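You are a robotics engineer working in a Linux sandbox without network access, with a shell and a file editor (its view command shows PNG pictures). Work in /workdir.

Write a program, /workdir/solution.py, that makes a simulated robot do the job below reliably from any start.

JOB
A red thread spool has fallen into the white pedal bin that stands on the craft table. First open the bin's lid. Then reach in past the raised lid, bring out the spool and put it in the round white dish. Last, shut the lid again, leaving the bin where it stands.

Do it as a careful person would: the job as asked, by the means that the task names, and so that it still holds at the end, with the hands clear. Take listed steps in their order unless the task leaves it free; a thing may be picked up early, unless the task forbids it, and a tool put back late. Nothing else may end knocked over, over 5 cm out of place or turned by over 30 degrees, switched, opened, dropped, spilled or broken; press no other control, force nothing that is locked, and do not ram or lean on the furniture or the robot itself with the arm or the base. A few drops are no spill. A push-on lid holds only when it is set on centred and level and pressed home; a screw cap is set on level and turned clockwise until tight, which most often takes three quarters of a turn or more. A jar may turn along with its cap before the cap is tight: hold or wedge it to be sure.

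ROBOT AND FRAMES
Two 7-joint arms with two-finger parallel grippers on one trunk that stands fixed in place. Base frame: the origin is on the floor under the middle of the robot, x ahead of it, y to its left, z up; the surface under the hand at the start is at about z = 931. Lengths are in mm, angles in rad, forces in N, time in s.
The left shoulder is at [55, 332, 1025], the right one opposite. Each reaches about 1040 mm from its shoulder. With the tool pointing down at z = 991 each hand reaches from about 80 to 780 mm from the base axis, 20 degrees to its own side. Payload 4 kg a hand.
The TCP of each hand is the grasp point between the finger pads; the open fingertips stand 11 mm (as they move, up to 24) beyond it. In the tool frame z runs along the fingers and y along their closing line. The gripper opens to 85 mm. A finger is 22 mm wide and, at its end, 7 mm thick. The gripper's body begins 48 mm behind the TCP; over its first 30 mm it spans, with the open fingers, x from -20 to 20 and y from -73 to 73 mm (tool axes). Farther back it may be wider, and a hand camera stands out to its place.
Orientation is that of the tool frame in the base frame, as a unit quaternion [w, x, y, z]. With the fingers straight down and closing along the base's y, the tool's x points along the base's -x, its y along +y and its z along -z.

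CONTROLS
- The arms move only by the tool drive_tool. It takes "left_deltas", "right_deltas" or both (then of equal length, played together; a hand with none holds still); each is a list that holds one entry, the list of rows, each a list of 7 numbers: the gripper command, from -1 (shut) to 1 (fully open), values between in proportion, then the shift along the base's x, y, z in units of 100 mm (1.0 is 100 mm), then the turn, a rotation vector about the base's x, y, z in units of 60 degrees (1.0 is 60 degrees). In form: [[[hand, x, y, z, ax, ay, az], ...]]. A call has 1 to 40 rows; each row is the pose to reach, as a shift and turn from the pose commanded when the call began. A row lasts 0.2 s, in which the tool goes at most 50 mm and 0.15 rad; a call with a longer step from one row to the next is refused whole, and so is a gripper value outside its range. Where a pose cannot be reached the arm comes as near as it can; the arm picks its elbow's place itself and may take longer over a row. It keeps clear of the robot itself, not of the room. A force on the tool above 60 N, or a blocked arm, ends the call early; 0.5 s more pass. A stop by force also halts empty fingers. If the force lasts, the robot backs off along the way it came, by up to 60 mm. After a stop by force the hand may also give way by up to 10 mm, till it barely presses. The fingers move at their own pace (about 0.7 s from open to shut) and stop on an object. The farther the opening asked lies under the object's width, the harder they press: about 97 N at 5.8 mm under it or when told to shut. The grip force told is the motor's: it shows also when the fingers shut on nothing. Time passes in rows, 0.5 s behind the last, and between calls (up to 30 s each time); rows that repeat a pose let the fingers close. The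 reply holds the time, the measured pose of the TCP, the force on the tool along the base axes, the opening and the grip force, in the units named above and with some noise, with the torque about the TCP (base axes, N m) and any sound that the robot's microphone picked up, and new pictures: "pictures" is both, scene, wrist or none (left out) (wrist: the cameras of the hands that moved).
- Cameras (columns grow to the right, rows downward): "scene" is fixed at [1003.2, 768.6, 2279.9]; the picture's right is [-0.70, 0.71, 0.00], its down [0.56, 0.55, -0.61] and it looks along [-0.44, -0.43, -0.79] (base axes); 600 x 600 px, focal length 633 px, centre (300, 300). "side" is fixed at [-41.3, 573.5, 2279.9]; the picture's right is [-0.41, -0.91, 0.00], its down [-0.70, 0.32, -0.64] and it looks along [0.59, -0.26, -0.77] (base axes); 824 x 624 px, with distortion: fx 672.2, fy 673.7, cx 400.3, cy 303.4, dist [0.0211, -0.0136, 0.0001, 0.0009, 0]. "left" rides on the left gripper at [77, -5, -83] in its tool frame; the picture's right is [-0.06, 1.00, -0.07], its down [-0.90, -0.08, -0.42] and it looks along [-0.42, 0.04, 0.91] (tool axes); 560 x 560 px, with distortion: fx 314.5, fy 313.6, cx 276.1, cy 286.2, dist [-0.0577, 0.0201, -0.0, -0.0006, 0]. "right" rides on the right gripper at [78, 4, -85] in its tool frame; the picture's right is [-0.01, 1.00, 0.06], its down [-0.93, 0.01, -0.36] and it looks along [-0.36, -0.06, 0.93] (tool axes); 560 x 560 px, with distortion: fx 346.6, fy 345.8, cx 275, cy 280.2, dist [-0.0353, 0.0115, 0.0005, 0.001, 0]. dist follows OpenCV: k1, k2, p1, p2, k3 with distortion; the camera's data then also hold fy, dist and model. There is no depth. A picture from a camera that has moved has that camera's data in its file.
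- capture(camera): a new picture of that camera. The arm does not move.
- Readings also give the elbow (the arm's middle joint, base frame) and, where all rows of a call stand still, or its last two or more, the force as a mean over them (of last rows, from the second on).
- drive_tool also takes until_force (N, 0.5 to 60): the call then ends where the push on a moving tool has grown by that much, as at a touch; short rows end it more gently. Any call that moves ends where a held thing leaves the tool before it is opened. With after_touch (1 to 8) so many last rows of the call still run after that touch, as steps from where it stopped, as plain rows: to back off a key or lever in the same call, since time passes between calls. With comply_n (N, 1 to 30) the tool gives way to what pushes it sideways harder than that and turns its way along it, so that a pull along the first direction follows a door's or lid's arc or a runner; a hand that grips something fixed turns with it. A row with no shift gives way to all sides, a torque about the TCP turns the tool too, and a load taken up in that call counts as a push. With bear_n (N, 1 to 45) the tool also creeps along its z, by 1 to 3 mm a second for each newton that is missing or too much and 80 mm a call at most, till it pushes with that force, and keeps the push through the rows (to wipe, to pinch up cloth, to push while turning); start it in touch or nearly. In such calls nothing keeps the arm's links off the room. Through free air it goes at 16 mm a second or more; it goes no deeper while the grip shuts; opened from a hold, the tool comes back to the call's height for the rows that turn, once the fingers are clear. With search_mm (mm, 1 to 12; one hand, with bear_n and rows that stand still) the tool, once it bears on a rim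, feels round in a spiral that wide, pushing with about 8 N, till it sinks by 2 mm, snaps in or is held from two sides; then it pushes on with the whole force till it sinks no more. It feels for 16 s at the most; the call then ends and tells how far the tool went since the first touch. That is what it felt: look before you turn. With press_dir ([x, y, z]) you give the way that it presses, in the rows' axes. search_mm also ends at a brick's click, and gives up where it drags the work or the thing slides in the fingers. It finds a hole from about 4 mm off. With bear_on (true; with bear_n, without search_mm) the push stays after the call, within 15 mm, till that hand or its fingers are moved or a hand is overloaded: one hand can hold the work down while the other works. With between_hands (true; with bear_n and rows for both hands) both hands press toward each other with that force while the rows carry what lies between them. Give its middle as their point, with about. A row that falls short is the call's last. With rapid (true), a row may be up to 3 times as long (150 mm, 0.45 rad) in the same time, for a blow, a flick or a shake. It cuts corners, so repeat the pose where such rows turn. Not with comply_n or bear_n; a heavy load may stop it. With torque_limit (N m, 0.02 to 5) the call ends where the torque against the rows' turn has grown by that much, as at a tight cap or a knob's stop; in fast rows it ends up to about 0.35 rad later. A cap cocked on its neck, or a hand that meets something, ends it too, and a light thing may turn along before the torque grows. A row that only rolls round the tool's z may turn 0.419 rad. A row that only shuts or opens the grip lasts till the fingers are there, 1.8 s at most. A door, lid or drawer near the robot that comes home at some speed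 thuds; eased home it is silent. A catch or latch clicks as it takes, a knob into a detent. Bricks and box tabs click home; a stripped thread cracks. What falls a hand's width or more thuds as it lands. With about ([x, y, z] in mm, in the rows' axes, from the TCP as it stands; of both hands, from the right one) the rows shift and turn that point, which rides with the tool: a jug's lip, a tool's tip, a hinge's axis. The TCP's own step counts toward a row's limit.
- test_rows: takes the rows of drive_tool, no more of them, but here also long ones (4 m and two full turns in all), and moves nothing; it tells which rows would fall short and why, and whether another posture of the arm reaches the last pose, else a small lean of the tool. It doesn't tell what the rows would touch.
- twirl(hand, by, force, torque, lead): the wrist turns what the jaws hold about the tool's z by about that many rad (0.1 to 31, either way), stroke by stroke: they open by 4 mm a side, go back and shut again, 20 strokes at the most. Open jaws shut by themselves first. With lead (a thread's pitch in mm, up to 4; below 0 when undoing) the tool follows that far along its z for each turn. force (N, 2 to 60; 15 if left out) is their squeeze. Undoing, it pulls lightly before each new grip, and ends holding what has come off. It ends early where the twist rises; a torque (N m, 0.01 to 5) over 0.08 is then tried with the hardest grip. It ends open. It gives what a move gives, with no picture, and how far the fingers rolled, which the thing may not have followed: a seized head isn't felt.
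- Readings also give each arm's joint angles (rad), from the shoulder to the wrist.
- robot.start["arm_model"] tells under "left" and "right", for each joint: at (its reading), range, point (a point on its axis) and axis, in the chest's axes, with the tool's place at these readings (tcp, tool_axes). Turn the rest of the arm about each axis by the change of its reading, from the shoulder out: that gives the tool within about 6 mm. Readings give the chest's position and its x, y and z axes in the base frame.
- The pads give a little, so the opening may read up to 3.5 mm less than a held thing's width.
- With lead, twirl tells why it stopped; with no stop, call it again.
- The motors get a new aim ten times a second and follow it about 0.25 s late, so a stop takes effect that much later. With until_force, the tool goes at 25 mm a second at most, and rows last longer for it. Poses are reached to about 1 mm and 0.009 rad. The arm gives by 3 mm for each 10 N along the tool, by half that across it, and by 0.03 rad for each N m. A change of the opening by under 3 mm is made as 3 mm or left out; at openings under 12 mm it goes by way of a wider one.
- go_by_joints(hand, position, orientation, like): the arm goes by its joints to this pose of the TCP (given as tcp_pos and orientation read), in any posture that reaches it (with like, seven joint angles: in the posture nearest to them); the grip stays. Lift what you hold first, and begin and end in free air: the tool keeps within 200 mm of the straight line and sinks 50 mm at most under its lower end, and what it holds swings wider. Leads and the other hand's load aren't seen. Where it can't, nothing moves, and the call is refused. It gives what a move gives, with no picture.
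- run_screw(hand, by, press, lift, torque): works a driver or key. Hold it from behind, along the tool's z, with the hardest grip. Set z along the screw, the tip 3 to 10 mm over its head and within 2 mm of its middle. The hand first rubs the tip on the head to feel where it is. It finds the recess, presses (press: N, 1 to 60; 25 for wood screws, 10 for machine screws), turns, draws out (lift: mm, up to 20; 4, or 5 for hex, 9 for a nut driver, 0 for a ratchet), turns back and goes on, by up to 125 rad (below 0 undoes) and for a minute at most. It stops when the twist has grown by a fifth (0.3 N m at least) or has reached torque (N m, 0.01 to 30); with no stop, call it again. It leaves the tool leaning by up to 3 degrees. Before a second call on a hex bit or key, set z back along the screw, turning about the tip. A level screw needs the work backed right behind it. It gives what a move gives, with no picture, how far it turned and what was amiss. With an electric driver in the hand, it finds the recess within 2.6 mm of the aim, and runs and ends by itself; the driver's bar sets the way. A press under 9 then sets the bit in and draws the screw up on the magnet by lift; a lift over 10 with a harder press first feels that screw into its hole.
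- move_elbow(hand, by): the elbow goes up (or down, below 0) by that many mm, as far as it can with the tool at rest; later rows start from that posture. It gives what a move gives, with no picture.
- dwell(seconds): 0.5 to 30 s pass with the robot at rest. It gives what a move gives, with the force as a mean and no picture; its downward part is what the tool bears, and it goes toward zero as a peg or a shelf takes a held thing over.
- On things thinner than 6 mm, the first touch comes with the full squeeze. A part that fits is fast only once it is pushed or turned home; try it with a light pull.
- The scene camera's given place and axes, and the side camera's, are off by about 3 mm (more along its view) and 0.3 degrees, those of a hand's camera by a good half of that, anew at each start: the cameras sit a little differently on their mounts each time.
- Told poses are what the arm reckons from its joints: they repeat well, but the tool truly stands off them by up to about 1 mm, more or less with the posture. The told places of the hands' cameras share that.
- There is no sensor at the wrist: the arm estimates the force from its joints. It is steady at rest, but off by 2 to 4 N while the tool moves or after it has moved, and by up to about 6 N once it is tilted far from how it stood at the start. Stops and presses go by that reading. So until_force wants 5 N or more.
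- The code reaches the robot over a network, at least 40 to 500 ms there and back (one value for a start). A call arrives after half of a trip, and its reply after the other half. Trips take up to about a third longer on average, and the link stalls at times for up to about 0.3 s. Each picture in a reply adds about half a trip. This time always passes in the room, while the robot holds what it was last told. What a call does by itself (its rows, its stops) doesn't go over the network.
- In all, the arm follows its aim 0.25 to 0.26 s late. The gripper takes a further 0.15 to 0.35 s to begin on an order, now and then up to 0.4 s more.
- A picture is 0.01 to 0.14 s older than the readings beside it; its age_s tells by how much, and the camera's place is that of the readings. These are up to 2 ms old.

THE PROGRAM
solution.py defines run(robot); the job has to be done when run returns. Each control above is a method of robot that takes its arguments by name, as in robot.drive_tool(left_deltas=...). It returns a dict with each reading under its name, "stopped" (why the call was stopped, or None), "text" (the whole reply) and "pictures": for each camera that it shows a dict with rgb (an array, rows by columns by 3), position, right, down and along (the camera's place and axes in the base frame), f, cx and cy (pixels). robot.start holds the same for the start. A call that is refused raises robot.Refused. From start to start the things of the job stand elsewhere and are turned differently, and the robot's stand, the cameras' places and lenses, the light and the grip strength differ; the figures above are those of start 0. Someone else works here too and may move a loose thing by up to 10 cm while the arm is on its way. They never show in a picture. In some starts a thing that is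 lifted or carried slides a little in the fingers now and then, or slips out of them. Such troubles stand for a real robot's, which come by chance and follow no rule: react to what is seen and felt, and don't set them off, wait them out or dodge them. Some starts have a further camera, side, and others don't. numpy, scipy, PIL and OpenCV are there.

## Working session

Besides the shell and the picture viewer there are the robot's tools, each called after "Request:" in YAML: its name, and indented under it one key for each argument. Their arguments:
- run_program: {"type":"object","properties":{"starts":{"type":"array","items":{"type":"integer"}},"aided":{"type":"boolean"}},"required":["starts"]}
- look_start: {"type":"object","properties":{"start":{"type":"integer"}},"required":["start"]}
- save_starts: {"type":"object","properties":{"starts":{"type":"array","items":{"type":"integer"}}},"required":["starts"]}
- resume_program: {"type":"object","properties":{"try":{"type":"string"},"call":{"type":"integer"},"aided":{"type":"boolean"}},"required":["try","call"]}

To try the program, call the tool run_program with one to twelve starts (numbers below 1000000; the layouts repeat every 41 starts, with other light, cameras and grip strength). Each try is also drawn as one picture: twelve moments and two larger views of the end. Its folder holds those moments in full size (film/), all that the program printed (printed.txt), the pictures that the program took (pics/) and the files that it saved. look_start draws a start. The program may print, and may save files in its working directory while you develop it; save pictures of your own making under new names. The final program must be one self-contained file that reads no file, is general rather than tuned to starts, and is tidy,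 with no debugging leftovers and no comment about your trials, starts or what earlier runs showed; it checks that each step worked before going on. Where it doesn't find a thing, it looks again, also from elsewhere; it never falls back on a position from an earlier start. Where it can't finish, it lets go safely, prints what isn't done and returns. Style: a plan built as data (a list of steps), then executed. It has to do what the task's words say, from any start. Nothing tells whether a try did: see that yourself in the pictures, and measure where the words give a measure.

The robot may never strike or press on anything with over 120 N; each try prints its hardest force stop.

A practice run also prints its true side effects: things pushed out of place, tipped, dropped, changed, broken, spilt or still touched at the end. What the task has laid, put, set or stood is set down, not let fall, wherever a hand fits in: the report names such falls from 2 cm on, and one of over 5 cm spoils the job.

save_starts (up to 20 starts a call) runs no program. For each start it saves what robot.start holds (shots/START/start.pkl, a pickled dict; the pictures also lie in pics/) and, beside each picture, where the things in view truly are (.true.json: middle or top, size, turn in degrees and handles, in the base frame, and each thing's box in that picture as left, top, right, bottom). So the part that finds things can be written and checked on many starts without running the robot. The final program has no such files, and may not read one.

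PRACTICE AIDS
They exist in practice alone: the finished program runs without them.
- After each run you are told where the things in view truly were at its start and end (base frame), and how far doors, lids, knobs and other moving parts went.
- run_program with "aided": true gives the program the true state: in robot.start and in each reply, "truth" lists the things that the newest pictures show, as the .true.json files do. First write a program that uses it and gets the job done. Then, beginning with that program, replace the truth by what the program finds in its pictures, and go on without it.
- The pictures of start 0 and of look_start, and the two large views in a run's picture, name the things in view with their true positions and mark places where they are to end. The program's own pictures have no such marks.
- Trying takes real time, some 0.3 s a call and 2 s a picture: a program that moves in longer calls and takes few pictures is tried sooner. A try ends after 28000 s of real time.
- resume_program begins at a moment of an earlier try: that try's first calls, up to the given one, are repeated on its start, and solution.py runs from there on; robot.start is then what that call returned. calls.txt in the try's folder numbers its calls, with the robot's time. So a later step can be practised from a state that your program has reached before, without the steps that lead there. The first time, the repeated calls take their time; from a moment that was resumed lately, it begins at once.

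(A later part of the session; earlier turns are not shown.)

```bash
cd /workdir && cat src/c_plan.py
```

```text
# ---------------------------------------------------------------- the bin, the arm's body, the room

LID_OPEN = np.radians(94)     # the hinge's stop
LID_PUSHED = np.radians(92)   # how far the finger takes the lid: past its balance, short of the stop
LID_LEFT = np.radians(-2.3)   # where on the arc the lower finger is well clear of the shut lid's tab


class Bin:
    """The pedal bin. Its parts are laid out in proportion to its radius and height."""

    def __init__(self, x, y, radius, foot, top, facing):
        self.params = np.array([x, y, radius, foot, top, facing], float)
        self.radius, self.foot, self.top, self.facing = radius, foot, top, facing
        self.height = top - foot
        self.floor, self.bore = foot + 0.07 * self.height, 0.925 * radius
        self.mouth = np.array([x, y, top], float)
        front = level(facing)
        self.axes = np.column_stack([front, np.cross(UP, front), UP])
        self.hinge = self.mouth - radius * front + 4 * UP
        self.tab_end, self.tab_half = 2.16 * radius, 0.3 * radius

    def shifted(self, shift):
        return Bin(*self.mouth[:2] + shift[:2], *self.params[2:])

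    def axis_at(self, z):
        return self.mouth + np.multiply.outer(np.asarray(z) - self.top, UP)

    def lid_axes(self, angle):
        """Columns: from the hinge to the tab, along the hinge, out of the lid's top."""
        return self.axes @ turn((0, -1, 0), angle)

    def distance(self, points, lid, hollow):
        r = self.radius
        p = (points - self.mouth) @ self.axes
        out = np.hypot(p[..., 0], p[..., 1]) - 0.955 * r
        wall = outside((np.abs(out) if hollow else out) - 0.03 * r, p[..., 2])
        pedal = outside(np.abs(p[..., 0] - 1.2 * r) - 0.22 * r, np.abs(p[..., 1]) - 0.4 * r,
                        p[..., 2] + 0.86 * self.height)
        hinge = outside(np.abs(p[..., 0] + 0.98 * r) - 0.07 * r, np.abs(p[..., 1]) - 0.3 * r,
                        np.abs(p[..., 2] + 15) - 25)
        p = (points - self.hinge) @ self.lid_axes(lid)
        out = np.hypot(p[..., 0] - r, p[..., 1]) - 0.98 * r
        cover = outside(out, np.maximum(-2 - p[..., 2], p[..., 2] - dome(-out)))
        tab = outside(np.abs(p[..., 0] - 2.05 * r) - 0.14 * r, np.abs(p[..., 1]) - self.tab_half,
                      np.abs(p[..., 2] - 2) - 3)
        return np.minimum.reduce([wall, pedal, hinge, cover, tab])

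    def outline(self, eye, lid):
        """The edges seen from outside: of the dark bands, the sides, the mouth, the lid, its tab and the pedal."""
        r, h = self.radius, self.height
        toward, half = azimuth(eye - self.mouth), np.arccos(min(r / np.hypot(*(eye - self.mouth)[:2]), 0.99))
        near = level(toward + half * np.linspace(-0.92, 0.92, 26))
        far = level(toward + np.pi + (np.pi - half) * np.linspace(-1, 1, 30))
        lines = [(self.axis_at(self.top - 7) + 0.988 * r * near, True),
                 (self.axis_at(self.foot + 25.5) + 0.973 * r * near[::-1], True),
                 (self.mouth + (0.96 if lid > 0.5 else np.nan) * r * far, True)]
        lines += [(self.axis_at(self.foot + h * np.linspace(0.12, 0.92, 12)) + 0.977 * r * level(toward + side), False)
                  for side in (-half, half)]
        axes = self.lid_axes(lid)
        middle = self.hinge + r * axes[:, 0]
        lines.append(silhouette(eye, middle, axes, r * np.array([0.992, 0.992, 0.9, 0.8, 0.5]),
                                h * np.array([-0.004, 0.0255, 0.057, 0.075, 0.102])))
        lines += dark_plate(eye, middle, axes, 0.96 * r, 1.153 * r, 0.287 * r, 2.5, 6.0)
        return lines + dark_plate(eye, self.axis_at(self.foot), self.axes, r, 1.39 * r, 0.373 * r, 0.102 * h, 0.122 * h)


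class Spool:
    """The spool, standing on the level `base` or, with an azimuth of its axis, lying on it."""

    def __init__(self, x, y, base, radius, lying=None):
        self.radius, self.length, self.upright = radius, 3.06 * radius, lying is None
        self.axis = UP if self.upright else level(lying)
        self.height = self.length if self.upright else 2 * radius
        self.centre, self.top = np.array([x, y, base + self.height / 2]), np.array([x, y, base + self.height])

    def shifted(self, shift):
        return Spool(*self.top + shift - self.height * UP, self.radius, None if self.upright else azimuth(self.axis))

    def matches(self, other):
        return np.linalg.norm(self.centre - other.centre) < 8 and abs(self.axis @ other.axis) > 0.95

    def headings(self, toward):
        """The sides on which the hand camera may be for the fingers to close across the spool."""
        return toward + np.radians(range(-160, 161, 20)) if self.upright else azimuth(self.axis) + np.array([0, np.pi])


class Dish:
    """The dish, by the circle of its rim and the level that it stands on."""

    def __init__(self, x, y, radius, top, foot):
        self.params = np.array([x, y, radius, top, foot], float)
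        self.radius, self.rim, self.floor = radius, np.array([x, y, top]), np.array([x, y, foot + 7])


def silhouette(eye, origin, axes, radii, heights, count=48):
    """The outline of a convex body that is round about the third of these axes."""
    eye = (eye - origin) @ axes
    around = level(np.linspace(0, 2 * np.pi, count, endpoint=False))
    outmost = np.argmax((radii - (around @ eye)[:, None]) / np.maximum(np.abs(eye[2] - heights), 1), 1)
    return origin + (radii[outmost, None] * around + heights[outmost, None] * UP) @ axes.T, False


def dark_plate(eye, origin, axes, root, end, half, bottom, top):
    """The three free edges of a dark plate that sticks out along the first of these axes."""
    eye = (eye - origin) @ axes
    corner, above, lines = (end - root) / 4, eye[2] > bottom, []
    for a, b, faced, count in (((root + corner, -half), (end - corner, -half), eye[1] < -half, 5),
                               ((end, corner - half), (end, half - corner), eye[0] > end, 8),
                               ((end - corner, half), (root + corner, half), eye[1] > half, 5)):
        z = bottom if faced == above else top
        lines.append((origin + np.linspace([*a, z], [*b, z], count)[::1 if above else -1] @ axes.T, True))
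    return lines


def dome(inset):
    """Height of the lid's top over the hinge, this far in from its rim."""
    return np.clip(9 + 0.7 * inset, 9, 32)


def outside(*excess):
    """Signed distance from a solid, given by how much a point exceeds each of its bounds."""
    return np.sqrt(sum(np.maximum(e, 0) ** 2 for e in excess)) + np.minimum(np.maximum.reduce(excess), 0)


def fingertip(opening):
    """How far the fingertips stand beyond the TCP at this opening."""
    return np.sqrt(57 ** 2 - (opening / 2 - 5) ** 2) - 32.5


class Body:
    """An arm with its hand, as a set of balls."""

    def __init__(self, chain, camera, opening, fingers=True, load=None):
        shoulder, elbow, wrist = chain.points[[1, 3, 5]]
        balls = [(2, shoulder + t * (elbow - shoulder), 58) for t in (0.5, 0.65, 0.8)] + [(3, elbow, 68)]
        balls += [(3, elbow + t * (wrist - elbow), r) for t, r in ((0.2, 57), (0.33, 48), (0.42, 44), (0.48, 42), (0.53, 40))]
        balls += [(3, elbow + t * (wrist - elbow), 39) for t in np.linspace(0.58, 1, 10)]
        balls += [(4, wrist + side * chain.axes[5], 38) for side in (-22, 22)]
        hand = [((0, 0, z), 38) for z in np.linspace(-285, -122, 8)]
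        hand += [((-38, 0, -108), 19), ((-38, 0, -92), 19), ((55, 0, -110), 10), (camera, 22)]
        hand += [((60, y, -149), 19) for y in (-34, 0, 34)]
        for side in (-1, 1):
            hand += [((0, side * 18, -76), 27), ((0, side * (48 + 0.09 * opening), -65 - 0.25 * opening), 16)]
            if fingers:
                hand += [((0, side * (opening / 2 + 16), fingertip(opening) - 50), 17)]
                hand += [((x, side * (opening / 2 + 4), fingertip(opening) - z), 4.5)
                         for x in (-7, 7) for z in (4, 18)]
        if load is not None:
            hand.append(load)
        balls += [(6, chain.tcp + chain.tool @ np.array(c, float), r) for c, r in hand]
        self.chain = chain
        self.link, self.centres, self.radii = (np.array(column) for column in zip(*balls))

    def place(self, q):
        rot, shift = self.chain.links(q)
        return np.concatenate([self.centres[self.link == i] @ np.swapaxes(rot[..., i, :, :], -1, -2)
                               + shift[..., i, None, :] for i in np.unique(self.link)], -2)


class Space:
    """The room as one arm has to mind it, and the ways through it."""

    def __init__(self, body, bin_, lid, others, hollow=False, clutter=0.0):
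        self.body, self.chain, self.bin, self.lid = body, body.chain, bin_, lid
        self.others, self.hollow, self.clutter = others, hollow, clutter
        self.bounds = self.chain.limits + [0.12, -0.12]
        self.bounds[3, 0], self.bounds[5, 0] = 0.3, 0.4

    def gaps(self, q, lid=None):
        """The free distance round each ball of the arm."""
        p = self.body.place(q)
        table = outside(p[..., 2] - self.bin.foot - self.clutter, 120 - p[..., 0])
        mast = np.hypot(p[..., 0], p[..., 1]) - np.where(p[..., 2] > 1600, 150, 70)
        plate = outside(p[..., 0] - 150, np.abs(p[..., 1]) - 450, p[..., 2] - 780)
        gap = np.minimum.reduce([self.bin.distance(p, self.lid if lid is None else lid, self.hollow),
                                 table, mast, plate])
        centres, radii = self.others
        apart = np.sum(p * p, -1)[..., None] - 2 * p @ centres.T + np.sum(centres * centres, -1)
        return np.minimum(gap, (np.sqrt(np.abs(apart)) - radii).min(-1)) - self.body.radii

    def allows(self, q):
        """Whether the joints are well within their limits, and the wrist is not right over the shoulder."""
        with np.errstate(invalid="ignore"):
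            return np.all((q >= self.bounds[:, 0]) & (q <= self.bounds[:, 1]), -1) & (self.chain.outreach(q) > 110)

    def choose(self, pos, rot, cost, enough):
        """Of many tool poses, the one with most room for its cost: (index, posture, room), or None."""
        q = self.chain.solve(pos, rot)
        usable = np.flatnonzero(self.allows(q))
        if not len(usable):
            return None
        gaps = self.gaps(q[usable])
        room, elbowroom = gaps.min(-1), gaps[:, self.body.link < 6].min(-1)
        best = np.argmax(np.minimum(room, enough) + 0.4 * np.minimum(elbowroom, 22) - np.broadcast_to(cost, len(q))[usable])
        return usable[best], q[usable[best]], room[best]

    def smooth(self, corners, enough):
        """A path of postures through the corners, bent away from everything nearer than `enough`."""
        corners = np.array(corners)
        along = np.append(0, np.cumsum(np.linalg.norm(np.diff(corners, axis=0), axis=1) + 1e-6))
        count = int(np.clip(along[-1] / 0.1, 16, 36))
        path = np.column_stack([np.interp(np.linspace(0, along[-1], count), along, c) for c in corners.T])
        scale = np.array([500, 500, 400, 400, 250, 300, 110.0])
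        free = [0, 1, 3, 4, 5, 6]
        nudges = np.vstack([np.zeros(7), np.diag(0.2 / scale)[free]])[:, None]

        def cost(x):
            path[1:-1, free] = x.reshape(-1, 6) / scale[free]
            near = np.maximum(1 - self.gaps(path[1:-1] + nudges) / enough, 0)
            crowding = 4000 * np.sum(near ** 3, -1)
            steps = np.diff(path, axis=0) * scale
            slope = (crowding[1:] - crowding[0]).T / 0.2 + 2 * (steps[:-1] - steps[1:])[:, free]
            return crowding[0].sum() + np.sum(steps ** 2), slope.ravel()

        bounds = np.tile(self.bounds[free] * scale[free, None], (count - 2, 1))
        result = optimize.minimize(cost, (path * scale)[1:-1, free].ravel(), jac=True, method="L-BFGS-B",
                                   bounds=bounds, options={"maxiter": 60, "ftol": 1e-4})
        path[1:-1, free] = result.x.reshape(-1, 6) / scale[free]
        return path

    def room(self, path, lid=None):
        """The least free distance along a path of postures; none where a joint meets its limit."""
        return np.where(self.chain.slack(path) > 0.02, self.gaps(path, lid).min(-1), -np.inf).min(-1)

    def paths(self, start, goal, enough):
        """Paths of postures from one to another: the direct one first, then wider and wider detours."""
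        random = np.random.default_rng(0)
        corners = np.array([start, goal])
        for spread in (0.15, 0.3, 0.5, 0.8, 1.1):
            yield ndimage.zoom(self.smooth(corners, enough), (3, 1), order=1, mode="nearest")
            stops = np.clip([start, goal] + random.normal(0, spread, (120, 2, 7)) * [1, 1, 0, 1, 1, 1, 1], *self.bounds.T)
            detours = np.concatenate([np.linspace(a, b, 14, axis=1) for a, b in
                                      ((start, stops[:, 0]), (stops[:, 0], stops[:, 1]), (stops[:, 1], goal))], 1)
            strides = np.linalg.norm(np.gradient(detours, axis=1), axis=-1)
            corners = detours[np.argmin(np.sum(strides * (20 + np.maximum(enough - self.gaps(detours).min(-1), 0) ** 2), 1))]
            yield ndimage.zoom(corners, (3, 1), order=1, mode="nearest")


def grid(*values):
    return [g.ravel() for g in np.meshgrid(*values, indexing="ij")]


def ramp(x, low, high):
    return np.clip((x - low) / (high - low), 0, 1)


LID_STANDOFF = 50.0   # the fingers come to the lid and leave it along their own length


class Swing:
    """A way for the hand to go along with the lid, whose tab lies loosely between its fingers.

    From shut to open the hand's angle to the lid's edge goes from `skew` to `skew_open`, and it comes
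    to point at the lid's underside by `pitch`. As the bin slides easily, the finger that bears the lid
    keeps to one spot of it. Only above the angle `steep`, where the lid weighs little on it, may the
    hand move round the rim, by `bearing`: the tab of the upright lid is often out of reach.
    """

    def __init__(self, bin_, shutting, *style):
        self.bin, self.shutting, self.opening = bin_, shutting, style[-1]
        self.style = [np.asarray(v, float)[..., None] for v in style]

    def hold(self, angles):
        """Tool pose in the lid's axes with the lid on the lower finger, and its play under the upper."""
        bearing, skew, skew_open, pitch, steep, flip, opening = self.style
        r = self.bin.radius
        bearing = bearing * ramp(angles, steep, 1.55)
        skew = bearing + skew + (skew_open - skew) * ramp(angles, 0.1, 1.5)
        pitch = (pitch * ramp(angles, 0.1, LID_PUSHED))[..., None]
        z = np.sin(pitch) * UP - np.cos(pitch) * level(-skew)
        y = np.cos(pitch) * UP + np.sin(pitch) * level(-skew)
        x = np.cross(y, z)
        outward, jaws = level(-bearing), opening[..., None] * y
        span = 1.06 * r - (0.07 * r + 18) * ramp(np.abs(bearing), 0, 0.2) + 11 * np.abs(np.sum(x * outward, -1))
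        tip = [r, 0, 0] + span[..., None] * outward + (0 if self.shutting else jaws)
        across, back = grid((-11, 0, 11), np.arange(0, 37, 4.0))
        upper = tip[..., None, :] + across[:, None] * x[..., None, :] - back[:, None] * z[..., None, :]
        lower = upper - jaws[..., None, :]

        def faces(p):
            inset = 0.98 * r - np.hypot(p[..., 0] - r, p[..., 1])
            on_tab = (p[..., 0] < self.bin.tab_end + 1) & (np.abs(p[..., 1]) < self.bin.tab_half + 1)
            return np.select([inset > -1, on_tab], [-3, 0], 1e3), np.select([inset > -1, on_tab], [dome(inset), 5], -1e3)

        rise = (faces(lower)[0] - lower[..., 2]).min(-1)
        pos = tip + rise[..., None] * UP - jaws / 2 - fingertip(opening)[..., None] * z
        rot = np.stack([flip[..., None] * x, flip[..., None] * y, z], -1)
        return pos, rot, (upper[..., 2] - faces(upper)[1]).min(-1) + rise

    def poses(self, angles, back=0.0):
        """Tool poses at these lid angles, drawn `back` mm out along the fingers."""
        angles = np.asarray(angles)
        pos, rot, play = self.hold(angles)
        if self.shutting:
            pos = pos - (np.minimum(play, 40) / 2 * ramp(angles, 1.0, 1.4))[..., None] * UP
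        axes = self.bin.lid_axes(angles)
        return self.bin.hinge + apply(axes, pos - np.asarray(back)[..., None] * rot[..., 2]), axes @ rot


def plan_swing(space, shutting):
    """The best way for this arm to take the lid through its arc, and the posture to begin in."""
    bin_, chain, lid = space.bin, space.chain, space.lid if shutting else LID_PUSHED
    if shutting:
        ends = np.radians(grid((-100, -80, -60, -40, 0, 40, 60, 80, 100), range(-90, 91, 15), range(0, 49, 8), (25, 42, 58))).T
        ends = ends[np.where(ends[:, 0] == 0, ends[:, 3] > 1, np.abs(ends[:, 1]) < 0.8)]
        openings = np.arange(28, 85, 4.0)
        play = Swing(bin_, True, ends[:, :1], 0, *ends.T[1:, :, None], 1, openings).hold(np.array([lid]))[2][..., 0]
        ends = np.column_stack([ends, openings[np.argmin(np.abs(play - 26), 1)]])[play.max(1) > 16]
    else:
        ends = np.column_stack(grid(0, np.radians(range(-105, 106, 15)), np.radians(range(0, 113, 14)), 1, 45))
    skew, flip, twist, end = grid(np.radians(range(-90, 91, 10)), (-1, 1), (-0.5, 0, 0.5), range(len(ends)))
    styles = np.column_stack([ends[end, 0], skew, ends[end, 1:4], flip, ends[end, 4]])
    share = np.r_[0, np.linspace(0, 1, 20), 1][::-1 if shutting else 1]
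    back = np.r_[LID_STANDOFF, np.zeros(20), LID_STANDOFF]
    angles = LID_LEFT + (lid - LID_LEFT) * share
    usable = slice(None)
    for part in (share == 1, share == 0, slice(None)):
        styles, twist = styles[usable], twist[usable]
        swing = Swing(bin_, shutting, *styles.T)
        q = chain.solve(*swing.poses(angles[part], back[part]), twist[:, None])
        usable = space.allows(q).all(-1)
    strides = np.abs(np.diff(q, axis=1))
    usable &= (swing.hold(angles)[2].min(-1) > 8) & (strides.max((1, 2)) < 0.6)
    cost = ((20 if shutting else 5) * styles[:, 3] ** 2 + 20 * (styles[:, 0] != 0) + 6 * np.abs(styles[:, 0])
            - 20 * styles[:, 4] + 3 * np.abs(styles[:, 1] - styles[:, 2]) + 6 * np.abs(twist)
            + 2 * strides.max(-1).sum(-1) + 8 * strides[..., 0].sum(-1))
    best = [i for i in np.argsort(cost) if usable[i]][:500]
    if not best:
        return None
    styles, cost = styles[best], cost[best]
    q = chain.follow(q[best, 0], *Swing(bin_, shutting, *styles.T).poses(angles, back))
    room, slack = space.room(q, np.maximum(angles, 0)), chain.slack(q).min(-1)
    cost += (10 * np.abs(q[..., 2]).max(-1) - np.minimum(room, 20) - 40 * np.minimum(slack, 0.35)
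             - 15 * np.minimum(q[..., 5].min(-1), 0.8))
    return next(((Swing(bin_, shutting, *styles[i]), q[i, 0]) for i in np.argsort(cost)
                 if room[i] > 6 and slack[i] > 0.08), None)


def hanging(heading, tilt):
    """Tool axes with the fingers down, tilted toward the side `heading` where the hand camera is."""
    tilt = np.asarray(tilt)[..., None]
    return tool_frame(level(heading) * np.sin(tilt) - UP * np.cos(tilt), level(heading) + UP)


def plan_reach(space, place, part, headings):
    """The roomiest posture, fingers about down, that has the point `part` of the tool at `place`; its room."""
    toward = azimuth(place - space.chain.shoulder)
    best, found = (0.0, 0.0), None
    for step, count in ((0.08, 5), (0.015, 4)):
        heading, ahead, aside = grid(headings, *(b + step * np.arange(-count, count + 1) for b in best))
        along = np.outer(ahead, level(toward)) + np.outer(aside, level(toward + np.pi / 2)) - UP
        rot = tool_frame(along, level(heading))
        cost = np.abs(wrap(heading - toward)) + 4 * np.hypot(ahead, aside) + 12 * np.abs(rot[:, 2, 1])
        found = space.choose(place - rot @ part, rot, cost, 15.0)
        if found is None:
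            return None, -np.inf
        headings, best = heading[found[0]], (ahead[found[0]], aside[found[0]])
    return found[1:]


def plan_grasp(space, spool, least):
    """The posture whose fingertips get farthest down past the spool's top, by `least` mm or more; or None."""
    toward = azimuth(spool.centre - space.chain.shoulder)
    for depth in np.linspace(spool.height * 0.5 if spool.upright else spool.height - 4, least, 5):
        q, room = plan_reach(space, spool.top - depth * UP, fingertip(2 * spool.radius) * UP, spool.headings(toward))
        if room > (1.5 if depth < least + 6 else 4):
            return q
    return None


def plan_shove(space, way):
    """A low pose with a side of the open hand near the bin's wall toward `way`, or None.

    Gives the TCP from the bin's mouth, the tool's axes, and how far it has to go to touch.
    """
    bin_, steps, found, merit = space.bin, np.arange(0, 60.0), None, -np.inf
    for z in np.arange(bin_.floor + 115, bin_.top - 0.3 * bin_.height, 10):
        wall = bin_.axis_at(z) + (bin_.bore - 31) * way
        for side in (-1, 1):
            q, room = plan_reach(space, wall, np.array([0, side * 58.5, -40]), azimuth(way) + side * np.radians([90, 105, 120]))
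            if room < 2:
                continue
            balls = space.body.place(q) + np.multiply.outer(steps, way)[:, None]
            gaps = bin_.distance(balls, space.lid, True) - space.body.radii
            touch = np.argmax(gaps.min(1) < 0)
            square = unit((balls[touch, np.argmin(gaps[touch])] - bin_.mouth)[:2]) @ way[:2]
            worth = min(gaps[touch, space.body.link < 6].min(), 15) + min(room, 7) + 100 * square - 0.2 * z
            if worth > merit:
                pos, rot = space.chain.pose(q)
                found, merit = (pos - bin_.mouth, rot, steps[touch]), worth
    return found


def plan_dive(space, depth):
    """A path of postures that takes the TCP from over the bin's mouth down to the level `depth`, or None."""
    bin_, chain = space.bin, space.chain
    toward = azimuth(bin_.mouth - chain.shoulder)
    ahead, aside, tilt = grid(range(-90, 61, 10), range(-45, 46, 15), np.radians(range(-4, 65, 3)))
    offsets = np.outer(ahead, level(toward)) + np.outer(aside, level(toward + np.pi / 2))
    paths = costs = None
    for z in np.linspace(depth, bin_.top + 90, 9):
        q = chain.solve(bin_.axis_at(z) + offsets, hanging(toward + 0 * tilt, tilt))
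        q = q[space.allows(q)]
        if not len(q):
            return None
        crowding = np.maximum(24 - space.gaps(q).min(-1), 0) ** 2
        if paths is None:
            pos, rot = chain.pose(q)
            first = np.argmin(crowding + 0.1 * np.linalg.norm(pos - bin_.axis_at(z), axis=1) + 200 * rot[:, 2, 2])
            paths, costs = q[first][None, None], np.zeros(1)
            continue
        keep = np.argsort(crowding + 20 * np.sum((q - paths[np.argmin(costs), 0]) ** 2, -1))[:250]
        totals = costs + 600 * np.sum((q[keep, None] - paths[:, 0]) ** 2, -1)
        paths = np.concatenate([q[keep, None], paths[totals.argmin(1)]], 1)
        costs = totals.min(1) + crowding[keep]
    path = space.smooth(paths[np.argmin(costs)], 24.0)
    return path if space.room(path) > 4 else None


def plan_set_down(space, spool, held, spot, dish=None):
    """How to set the spool, `held` (centre and axis in tool axes), on a spot, as upright as the arm's reach allows.

    Gives the posture just above, the TCP where the spool should touch, and how much lower it may go; or None.
    """
    toward = azimuth(spot - space.chain.shoulder)
    swerve, tilt = np.radians(grid(range(-60, 61, 10), range(-16, 73, 2)))
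    rot = hanging(toward + swerve, tilt)
    lean = np.arccos(np.abs(rot[:, 2] @ held[1]).clip(0, 1))
    height = spool.length / 2 * np.cos(lean) + spool.radius * np.sin(lean)
    spare = np.full(len(tilt), 14.0)
    if dish is not None:
        slope = np.maximum(np.abs(tilt), 0.1)
        spare = np.minimum(spare, spot[2] + height + (dish.radius * np.cos(slope) - 14) / np.sin(slope) - dish.rim[2] - 4)
    pos = spot + np.outer(height + np.maximum(-spare, 0), UP) - rot @ held[0]
    down = space.chain.solve(pos, rot)
    cramped = np.where(space.allows(down), np.maximum(-space.gaps(np.nan_to_num(down)).min(-1), 0), 1e3)
    cost = 3 * cramped + 20 * np.minimum(lean, np.pi / 2 - lean + 0.3) + 4 * np.abs(swerve) + 2 * np.abs(tilt)
    cost += 25 * np.maximum(0.6 - np.nan_to_num(down[:, 3]), 0)
    found = space.choose(pos + 45 * UP - 25 * rot[..., 2], rot, cost, 0.0)
    if found is None or cramped[found[0]] > space.clutter - 15:
        return None
    return found[1], pos[found[0]], max(spare[found[0]], 0.0)
```

```bash
cd /workdir && cat src/c_see.py src/d_arm.py
```

```text
# ---------------------------------------------------------------- finding things

def find_mount(view, pos, rot, opening):
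    """How far a hand camera is from its told place, in its own axes, by where it shows the fingers; or None."""
    y, z = opening / 2 - 0.45, fingertip(opening)
    corners = np.array([(9.5, y + 7, z), (9.5, y, z), (-9.5, y, z), (-9.5, y, z - 32)])
    edges = [pos + (np.linspace(a, b, 10)[2:-2] * [1, side, 1])[::side] @ rot.T
             for side in (-1, 1) for a, b in zip(corners, corners[1:])]

    def outline(mount, eye):
        return [(edge - mount @ view.axes, True) for edge in edges]

    mount = fit([view], outline, np.zeros(3), [10, 10, 10], (14, 7, 3, 2))
    clear = np.nan_to_num(view.trace(outline(mount, view.eye), 2)[2]).reshape(len(edges), -1)
    return mount if clear.mean(1).min() > 0.3 else None


def bin_outline(params, eye):
    return Bin(*params[:6]).outline(eye, params[6])


def varied(params, index, values):
    """Copies of the parameters with those at `index` set to each of the values."""
    copies = np.tile(params, (len(values), 1))
    copies[:, index] = values
    return copies


def guess_bin(view):
    """The shut bin as one picture shows it, at the distance where it has a bin's usual size; and its support."""
    guesses = []
    drop = 0.45 * (view.eye[2] - 100)
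    middle = np.array([600, 0, view.eye[2] - drop])
    for centre, radius in view.circles(middle, (550, 1050), 3.5, np.geomspace(80, 190, 36), 5):
        x, y, z = view.eye + (centre - view.eye) * 125 / radius
        params = np.array([x, y, 125, z - 350, z - 9, azimuth(-centre), 0])
        params = best_of([view], bin_outline, varied(params, 3, z - np.arange(280, 420, 8)), 8)
        guesses.append(fit([view], bin_outline, params, [15, 15, 0, 25, 25, 0, 0], (10, 5, 2)))
    best = best_of([view], bin_outline, guesses, 3)
    return Bin(*best[:6]), support([view], bin_outline, best, 3)


def survey_bin(views, guess):
    """The shut bin's size and place, from a guess that fits the first of the views; and its support."""
    origin = np.array([*views[0].eye[:2], 0, *views[0].eye[[2, 2]]])
    params = np.append(guess.params, 0)
    sizes = origin + np.outer(np.arange(95, 160, 0.7) / guess.radius, params[:5] - origin)
    params = best_of(views[1:], bin_outline, varied(params, slice(5), sizes), 8)
    params = fit(views, bin_outline, params, [10, 10, 4, 0, 10, 0, 0], (10, 4))
    params = best_of(views, bin_outline, varied(params, 3, params[4] - params[2] * np.arange(2.1, 3.4, 0.04)), 5)
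    params = best_of(views, bin_outline, varied(params, 5, np.radians(range(-180, 180, 3))), 5)
    params = fit(views, bin_outline, params, [10, 10, 4, 10, 10, 0.1, 0])
    return Bin(*params[:6]), support(views, bin_outline, params, 5)


def track_bin(views, known, lid, shift):
    """The bin, up to `shift` mm from where it was, and its lid's angle; and their support."""
    params = np.append(known.params, lid)
    for extent, step in ((shift, 16), (8, 8)):
        offsets = np.column_stack(grid(*[np.arange(-extent, extent + 1, step)] * 2))
        params = best_of(views, bin_outline, varied(params, slice(2), params[:2] + offsets), 7)
        params = best_of(views, bin_outline, varied(params, 6, np.radians(range(0, 97, 2))), 6)
    params = fit(views, bin_outline, params, [10, 10, 0, 0, 0, 0.1, 0.05])
    return Bin(*params[:6]), np.clip(params[6], 0, LID_OPEN), support(views, bin_outline, params, 5)


# ---------------------------------------------------------------- moving

class Arm:
    """One arm of the robot: its readings and its moves."""

    def __init__(self, robot, name):
        self.robot, self.name = robot, name
        self.chain = Chain(robot.start["arm_model"][name], np.array(robot.start["chest position"]))
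        self.read(robot.start)
        self.aim, self.opening = (self.pos, self.rot), min(self.width, 85.0)
        view = View(robot.start["pictures"][name])
        self.eye, self.gaze = (view.eye - self.pos) @ self.rot, view.axes[2] @ self.rot

    def read(self, reply):
        w, x, y, z = reply[self.name + "_orientation"]
        self.pos, self.rot = np.array(reply[self.name + "_tcp_pos"]), Rotation.from_quat([x, y, z, w]).as_matrix()
        self.q, self.width = np.array(reply[self.name + "_joint angles"]), reply[self.name + "_width"]
        self.force = np.array(reply[self.name + "_ft_force"])
        return reply

    def body(self, opening=None, **details):
        return Body(self.chain, self.eye - 14 * self.gaze, self.width if opening is None else opening, **details)

    def look(self):
        return View(self.robot.capture(camera=self.name)["pictures"][self.name])

    def drive(self, pos, rot, pace=40.0, **options):
        """Take the tool through these poses at `pace` mm a row; tells why it stopped early, if it did."""
        pos = np.vstack([self.aim[0], pos])
        rot = Rotation.from_matrix([self.aim[1], *np.broadcast_to(rot, (len(pos) - 1, 3, 3))])
        strides = np.maximum(np.linalg.norm(np.diff(pos, axis=0), axis=1) / pace,
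                             (rot[1:] * rot[:-1].inv()).magnitude() / min(0.12, pace / 150))
        along = np.append(0, np.cumsum(strides + 1e-6))
        marks = np.linspace(0, along[-1], int(np.ceil(along[-1])) + 1)[1:]
        for part in np.array_split(marks, np.ceil(len(marks) / 40)):
            places = np.column_stack([np.interp(part, along, c) for c in pos.T])
            frames = Slerp(along, rot)(part).as_matrix()
            rows = np.column_stack([np.full(len(part), self.opening / 42.5 - 1), (places - self.aim[0]) / 100,
                                    turn_between(self.aim[1], frames) / np.radians(60)])
            reply = self.read(self.robot.drive_tool(**{self.name + "_deltas": [rows.tolist()]}, **options))
            if reply["stopped"]:
                self.aim = self.pos, self.rot
                return reply["stopped"]
            self.aim = places[-1], frames[-1]
        slack = 6 + np.linalg.norm(self.force)
        return None if np.linalg.norm(self.pos - pos[-1]) < slack else "the hand fell short"

    def move(self, pos, rot, pace=40.0, **options):
        trouble = self.drive(pos, rot, pace, **options)
        if trouble:
            raise Failed(trouble)

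    def open_to(self, opening):
        self.opening = float(opening)
        self.drive(*self.aim)

    def swing_joints(self, q):
        pos, rot = self.chain.pose(q)
        x, y, z, w = Rotation.from_matrix(rot).as_quat().tolist()
        try:
            self.read(self.robot.go_by_joints(hand=self.name, position=pos.tolist(), orientation=[w, x, y, z],
                                              like=q.tolist()))
        except self.robot.Refused:
            return False
        self.aim = self.pos, self.rot
        return True

    def hop(self, q):
        """Go straight to a posture by the joints; where the robot won't, steer the tool the same way."""
        if not self.swing_joints(q):
            for part in np.split(np.linspace(self.q, q, 17)[1:], 4):
                if not self.swing_joints(part[-1]):
                    self.move(*self.chain.pose(part))

    def travel(self, space, goal):
        """Go to a posture by a way that keeps clear of the room."""
        need = min(12.0, space.room(np.array([self.q, goal])) - 4)
        path = next((p for p in space.paths(self.q, goal, 45.0) if space.room(p) > need), None)
        if path is None:
            raise Failed("the arm finds no free way")
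        need = min(25.0, space.room(path) - 3)
        while len(path) > 1:
            lines = np.linspace(self.q, path[1:], 16, axis=1)
            tcp = self.chain.pose(lines)[0]
            bulge = np.linalg.norm(tcp - np.linspace(tcp[:, 0], tcp[:, -1], 16, axis=1), axis=-1).max(-1)
            sag = tcp[:, [0, -1], 2].min(-1) - tcp[..., 2].min(-1)
            direct = (space.room(lines) > need) & (bulge < 150) & (sag < 35)
            path = path[1 + max(np.flatnonzero(direct), default=0):]
            self.hop(path[0])

    def thread(self, space, *postures):
        """Steer the tool through a narrow place to the last of these postures, slowly and minding any touch."""
        need = min(3.0, space.room(np.array([self.q, postures[-1]])) - 2)
        poses = self.chain.pose(space.smooth([self.q, *postures], 20.0)[1:])
        if space.room(self.chain.follow(self.q, *poses)) < need:
            raise Failed("the hand finds no free way")
        self.move(*poses, 12, until_force=14)
        self.right_elbow(space)

    def right_elbow(self, space):
        """Bring the elbow back on top where steering the tool has swung it aside."""
        q = self.chain.solve(*self.aim)
        if abs(self.chain.upper * np.sin(self.q[1]) * np.sin(self.q[2])) > 28 and space.room(np.linspace(self.q, q, 9)) > 3:
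            self.swing_joints(q)

    def vantage(self, space, target, place):
        """A posture in which the hand camera, near that place, has the target in view above the fingers."""
        sight = target - place
        farther, swerve, nod, roll = grid((0.8, 0.9, 1, 1.2, 1.5), np.radians((-90, -65, -45, -25, -10, 0, 10, 25, 45, 65, 90)),
                                          np.radians(range(-30, 31, 10)), np.radians(range(-150, 151, 30)))
        rot = hanging(azimuth(sight) + swerve, np.arccos(-unit(sight)[2]) - nod)
        eye = target - np.linalg.norm(sight) * farther[:, None] * rot[..., 2]
        rot = rot @ turn(UP, roll) @ tool_frame(self.gaze + [0.22, 0, 0], np.eye(3)[0]).T
        cost = 0.04 * np.linalg.norm(eye - place, axis=1) + 15 * np.abs(nod) + 5 * np.abs(roll)
        found = space.choose(eye - rot @ self.eye, rot, cost, 45.0)
        return found[1] if found and found[2] > 15 else None
```

```bash
cd /workdir && cat src/e_job.py exp/common.py exp/e7.py
```

```text
# ---------------------------------------------------------------- the job

HOVER = 200.0   # the TCP's height over the bin's floor from which the hand camera sees all of that floor


def required(value, trouble):
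    if value is None:
        raise Failed(trouble)
    return value


class Job:
    """What is known of the scene, and the things to do in it."""

    def __init__(self, robot):
        self.robot = robot
        self.arm, self.other = (Arm(robot, name) for name in HANDS)
        self.bin = self.home = self.dish = self.spool = self.held = None
        self.lid = 0.0

    def space(self, clutter=70.0, bin_=None, hollow=False, **details):
        if self.held is not None and details.get("fingers", True):
            details["load"] = (self.held[0], 1.9 * self.spool.radius)
        other = self.other.body()
        return Space(self.arm.body(**details), bin_ or self.bin, self.lid,
                     (other.place(self.other.q), other.radii + 15), hollow, clutter)

    def inside(self, bin_=None, **details):
        return self.space(0.0, bin_, True, **details)

    def toward(self, point):
        return azimuth(point - self.arm.chain.shoulder)

    def face(self, target, place):
        """Bring the hand camera to about that place, looking at the target."""
        space = self.space()
        self.arm.travel(space, required(self.arm.vantage(space, target, place), "the hand finds no place to look from"))

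    def face_from(self, target, distance, heading, dip):
        self.face(target, target + distance * (np.sin(dip) * UP - np.cos(dip) * level(heading)))

    def post_lookout(self):
        """The arm nearer the bin does the work; the other watches it from its own side."""
        self.other, self.arm = sorted((self.arm, self.other), key=lambda a: np.linalg.norm(a.chain.shoulder - self.bin.mouth))
        x, y, _ = self.arm.chain.shoulder
        try:
            self.face(self.bin.mouth - 30 * UP, np.array([x + 300, 1.25 * y, self.bin.top + 170]))
        finally:
            self.arm, self.other = self.other, self.arm

    # ------------------------------------------------------------ the lid

    def swing_lid(self, shutting):
        for _ in range(3):
            swing, q = required(plan_swing(self.space(0.0, opening=60.0, fingers=False), shutting),
                                "the hand finds no way to go along with the lid")
            self.arm.open_to(swing.opening)
            self.arm.travel(self.space(), q)
            if self.bin_stayed():
                break
            self.measure_bin()
        else:
            raise Failed("the bin does not stay in its place")
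        first, last = (self.lid, LID_LEFT) if shutting else (LID_LEFT, LID_PUSHED)
        ease = last + np.sign(first - last) * 0.1
        self.arm.move(*swing.poses([first]), 8, until_force=12)
        self.lid = np.pi / 4
        self.arm.move(*swing.poses(np.linspace(first, ease, 60)), 10)
        self.arm.move(*swing.poses(np.linspace(ease, last, 4)), 1.5 if shutting else 6)
        self.lid = 0.0 if shutting else LID_PUSHED
        self.arm.move(*swing.poses([last], LID_STANDOFF), 8)
        self.measure_bin()

    def open_lid(self):
        if not self.lid_is_open():
            self.swing_lid(shutting=False)

    def shut_lid(self):
        if not self.lid_is_shut():
            self.swing_lid(shutting=True)

    def lid_is_open(self):
        return self.lid > np.radians(76)

    def lid_is_shut(self):
        return self.lid < np.radians(2)

    # ------------------------------------------------------------ in the bin

    def way_in(self):
        return required(plan_dive(self.inside(), self.bin.floor + HOVER), "the hand does not fit through the bin's mouth")

    def in_bin(self):
        offset = self.arm.pos - self.bin.mouth
        return self.lid_is_open() and offset[2] < 50 and np.hypot(*offset[:2]) < self.bin.bore

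    def hover(self):
        path = self.way_in()
        if self.in_bin():
            self.arm.thread(self.inside(), path[-1])
        else:
            self.arm.travel(self.space(), path[0])
            self.arm.thread(self.inside(), *path[1:])

    def leave_bin(self):
        if self.in_bin():
            path = self.way_in()
            higher = self.arm.chain.pose(path)[0][:, 2] > self.arm.pos[2] + 10
            if higher[-1]:
                self.hover()
            self.arm.thread(self.inside(), *path[higher][::-1])

    def shove_bin(self, shift):
        """Slide the bin with a knuckle, from inside and low down so that it does not tip."""
        arm, way, opening = self.arm, unit(shift), self.arm.opening
        farther = max(self.bin, self.bin.shifted(shift), key=lambda b: np.linalg.norm(b.mouth - arm.chain.shoulder))
        offset, rot, slack = required(plan_shove(self.inside(farther, opening=85.0), way), "the bin can't be slid")
        pos = self.bin.mouth + offset
        arm.thread(self.inside(), arm.chain.solve(pos, rot))
        arm.open_to(85)
        arm.move(pos + shift + (slack + 3) * way, rot, 4, until_force=35)
        self.bin = self.bin.shifted(shift)
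        arm.move(pos + shift, rot, 4)
        arm.open_to(opening)
        self.hover()

    def shift_to_reach(self, spool):
        """The least shift of the bin toward the arm with which the forearm clears its rim."""
        way = -level(self.toward(self.home))
        left = self.bin.radius - (self.bin.mouth - self.home) @ way
        for least in (9.0, 4.0):
            for distance in np.append(0, np.linspace(20, left, 7) if left > 20 else []):
                space = self.inside(self.bin.shifted(distance * way))
                if plan_grasp(space, spool.shifted(distance * way), min(least, 6.0) if distance == 0 else least) is not None:
                    return distance * way
        raise Failed("the spool lies too deep for the arm")

    def grasp(self, space, spool, look):
        """Look once more from just above, then take the spool if it is still there."""
        arm = self.arm
        pos, rot = arm.chain.pose(required(plan_grasp(space, spool, 4.0), "the fingers can't get at the spool"))
        (arm.thread if self.in_bin() else arm.travel)(space, arm.chain.solve(pos + 42 * UP, rot))
        seen = look(spool)
        if seen is None or not seen.matches(spool):
            return
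        pos = pos + seen.top - spool.top
        arm.move(pos + 32 * UP, rot, 6)
        arm.drive(pos - 2 * UP, rot, 4, until_force=8)
        opening = arm.opening
        arm.open_to(2 * seen.radius - 8)
        if abs(arm.width - 2 * seen.radius + 1) < 5:
            axis, centre = (v @ arm.rot * [1, 0, 1] for v in (seen.axis, seen.centre - arm.pos))
            self.spool, self.held = seen, (centre, unit(axis))
        else:
            arm.open_to(opening)
        arm.drive(pos + 42 * UP, rot, 6)

    def holds_spool(self):
        if self.held is not None and self.arm.width < self.arm.opening + 2:
            self.held = None
        return self.held is not None

    def fetch_from_bin(self):
        for _ in range(7):
            self.arm.open_to(48)
            self.hover()
            spool = self.look_inside()
            if spool is None:
                break
            shift = self.shift_to_reach(spool)
            if shift.any():
                self.shove_bin(shift)
                continue
            self.grasp(self.inside(), spool, self.look_inside)
            if self.holds_spool():
                break
        self.leave_bin()

    def fetch_spool(self):
        self.fetch_from_bin()

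    def restore_bin(self):
        for _ in range(3):
            if self.bin_is_home():
                break
            self.arm.open_to(48)
            self.hover()
            self.look_inside()
            self.shove_bin((self.home - self.bin.mouth) * [1, 1, 0])
            self.look_inside()
        self.leave_bin()
        self.measure_bin()

    def bin_is_home(self):
        return np.hypot(*(self.home - self.bin.mouth)[:2]) < 10

    # ------------------------------------------------------------ the dish

    def set_down(self, spot, dish=None):
        """Bring the spool over a spot; tells how to go on from there."""
        q, pos, spare = required(plan_set_down(self.space(55.0, fingers=False), self.spool, self.held, spot, dish),
                                 "the place for the spool is out of reach")
        self.arm.travel(self.space(30.0), q)
        return pos, self.arm.chain.pose(q)[1], spare

    def release(self, pos, rot, spare):
        arm, above = self.arm, self.arm.pos
        if not arm.drive(pos + 8 * UP, rot, 5, until_force=7):
            arm.drive(pos - spare * UP, rot, 1.5, until_force=5)
        arm.open_to(2 * self.spool.radius + 16)
        self.held = None
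        arm.move([arm.pos - 25 * rot[:, 2] + 8 * UP, above + 10 * UP], rot, 8)

    def put_spool(self):
        self.measure_dish()
        for _ in range(3):
            landing = self.set_down(self.dish.floor, self.dish)
            if not self.holds_spool():
                raise Failed("the spool slipped from the fingers")
            if self.dish_stayed():
                return self.release(*landing)
            self.measure_dish()
        raise Failed("the dish does not stay in its place")

# ---- aided helpers
import pickle, json
class Spy:
    """wraps robot: keeps truth, prints calls"""
    def __init__(s, robot, verbose=True):
        s.r=robot; s.start=robot.start; s.Refused=robot.Refused; s.T={}; s.verbose=verbose; s.note(robot.start); s.n=0; s.log=[]; s.shots=[]; s.tag=''
    def note(s,o):
        t=o.get('truth') or []
        if isinstance(t,dict): t=t.get('things',t)
        for x in t: s.T[x['name']]=x
        return o
    def save(s):
        open('log.txt','w').write('\n'.join(s.log)); pickle.dump(s.shots,open('shots.pkl','wb'))
    def __getattr__(s,name):
        f=getattr(s.r,name)
        def g(**k):
            try: o=s.note(f(**k))
            except s.Refused as e:
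                s.log.append(f"{name} REFUSED {str(e)[:80]} {np.round(k.get('like',0),2)}"); raise
            s.n+=1
            h=k.get('hand') or ('left' if 'left_deltas' in k else 'right' if 'right_deltas' in k else None)
            if name=='capture':
                s.shots.append((s.tag,k['camera'],json.loads(json.dumps(s.T)),{x:o[x] for x in o if x not in('pictures','truth','text')})); s.log.append(f'{s.n} capture {k["camera"]} {s.tag}')
            if h:
                rows=k.get(h+'_deltas'); hd=[l for l in o['text'].split('\n') if 'heard' in l] or ''
                s.log.append(' '.join(map(str,(s.n,name[:5],h[0],len(rows[0]) if rows else '', 't',o['time'],np.round(o[h+'_tcp_pos']),'F',o[h+'_ft_force'],'w',o[h+'_width'],'q',np.round(o[h+'_joint angles'],2),o['stopped'] or '',hd))))
                if s.verbose: print(s.log[-1])
            return o
        return g
def true_bin(T):
    l=T['pedal bin lid']; pv=np.array(l['pivot']); ax=np.array(l['axis']); h=np.array(l['handles'][0]); fa=azimuth(h-pv)
    if 'pedal bin' in T:
        b=T['pedal bin']; return Bin(*b['centre'][:2],b['size'][0]/2,*b['foot_top_z'],azimuth(np.array(b['centre'])-pv) if l['now']>20 else fa)
    R=np.linalg.norm((h-pv)[:2])/2.095; c=pv+R*level(fa)
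    return Bin(c[0],c[1],R,T['white sorting dish']['foot_top_z'][0]-1.5,pv[2]-4,fa)
np.set_printoptions(suppress=True,precision=2,linewidth=170)

class Aided(Job):
    def tb(s):
        T=s.robot.T; l=T['pedal bin lid']; B=s.bin
        f=np.cross(unit(l['axis']),UP); f=f*np.sign(f@level(B.facing))
        if abs(wrap(azimuth(f)-B.facing))<0.012: f=level(B.facing)
        c=np.array(l['pivot'])+B.radius*f
        s.bin=Bin(c[0],c[1],B.radius,B.foot,B.top,azimuth(f)); s.lid=np.radians(l['now'])
    def td(s):
        d=s.robot.T['white sorting dish']; s.dish=Dish(*d['centre'][:2],d['size'][0]/2,d['foot_top_z'][1],d['foot_top_z'][0])
    def snap(s,tag): s.robot.tag=tag; s.arm.look(); s.other.look(); s.robot.capture(camera='scene')
    def measure_bin(s): s.snap('lid'); s.tb()
    def bin_stayed(s):
        B=s.bin; s.snap('standoff'); s.tb(); return np.linalg.norm(B.mouth-s.bin.mouth)<5
    def measure_dish(s):
        s.robot.tag='dish'; s.face_from(s.dish.rim,330,s.toward(s.dish.rim),1.0); s.arm.look(); s.robot.capture(camera='scene'); s.td()
    def dish_stayed(s):
        d=s.dish; s.robot.tag='overdish'; s.arm.look(); s.td(); return np.linalg.norm(d.rim-s.dish.rim)<8
    def look_inside(s,near=None):
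        s.robot.tag='near' if near else 'hover'; s.arm.look(); s.robot.tag='x'; s.other.look(); s.tb()
        t=s.robot.T['thread spool']
        if np.linalg.norm((t['centre']-s.bin.mouth)[:2])>s.bin.radius: return None
        return Spool(*t['centre'][:2],t['foot_top_z'][0],t['size'][2]/3.06)
def run(robot):
    robot=Spy(robot,False); T=robot.T
    j=Aided(robot); B=j.bin=true_bin(T); j.home=B.mouth; j.td(); d0=j.dish
    def survey():
        j.post_lookout(); robot.tag='bin'; j.other.look()
        j.face_from(B.mouth-100*UP,420,j.toward(B.mouth),0.6); j.arm.look()
        j.face_from(B.mouth+0.4*B.radius*level(B.facing)-30*UP,330,B.facing+np.pi,0.9); j.arm.look()
    try:
        for f in (survey,j.open_lid,j.fetch_spool,j.put_spool,j.measure_dish,j.restore_bin,j.shut_lid):
            f(); robot.log.append('--- '+f.__name__)
            if f==j.fetch_spool: print('held',j.held and j.held[0],j.arm.width,'bin',(j.bin.mouth-j.home)[:2])
    except Exception as e: print('FAILED',f.__name__,repr(e))
    print('dish moved',j.dish.rim-d0.rim)
    robot.save()
```

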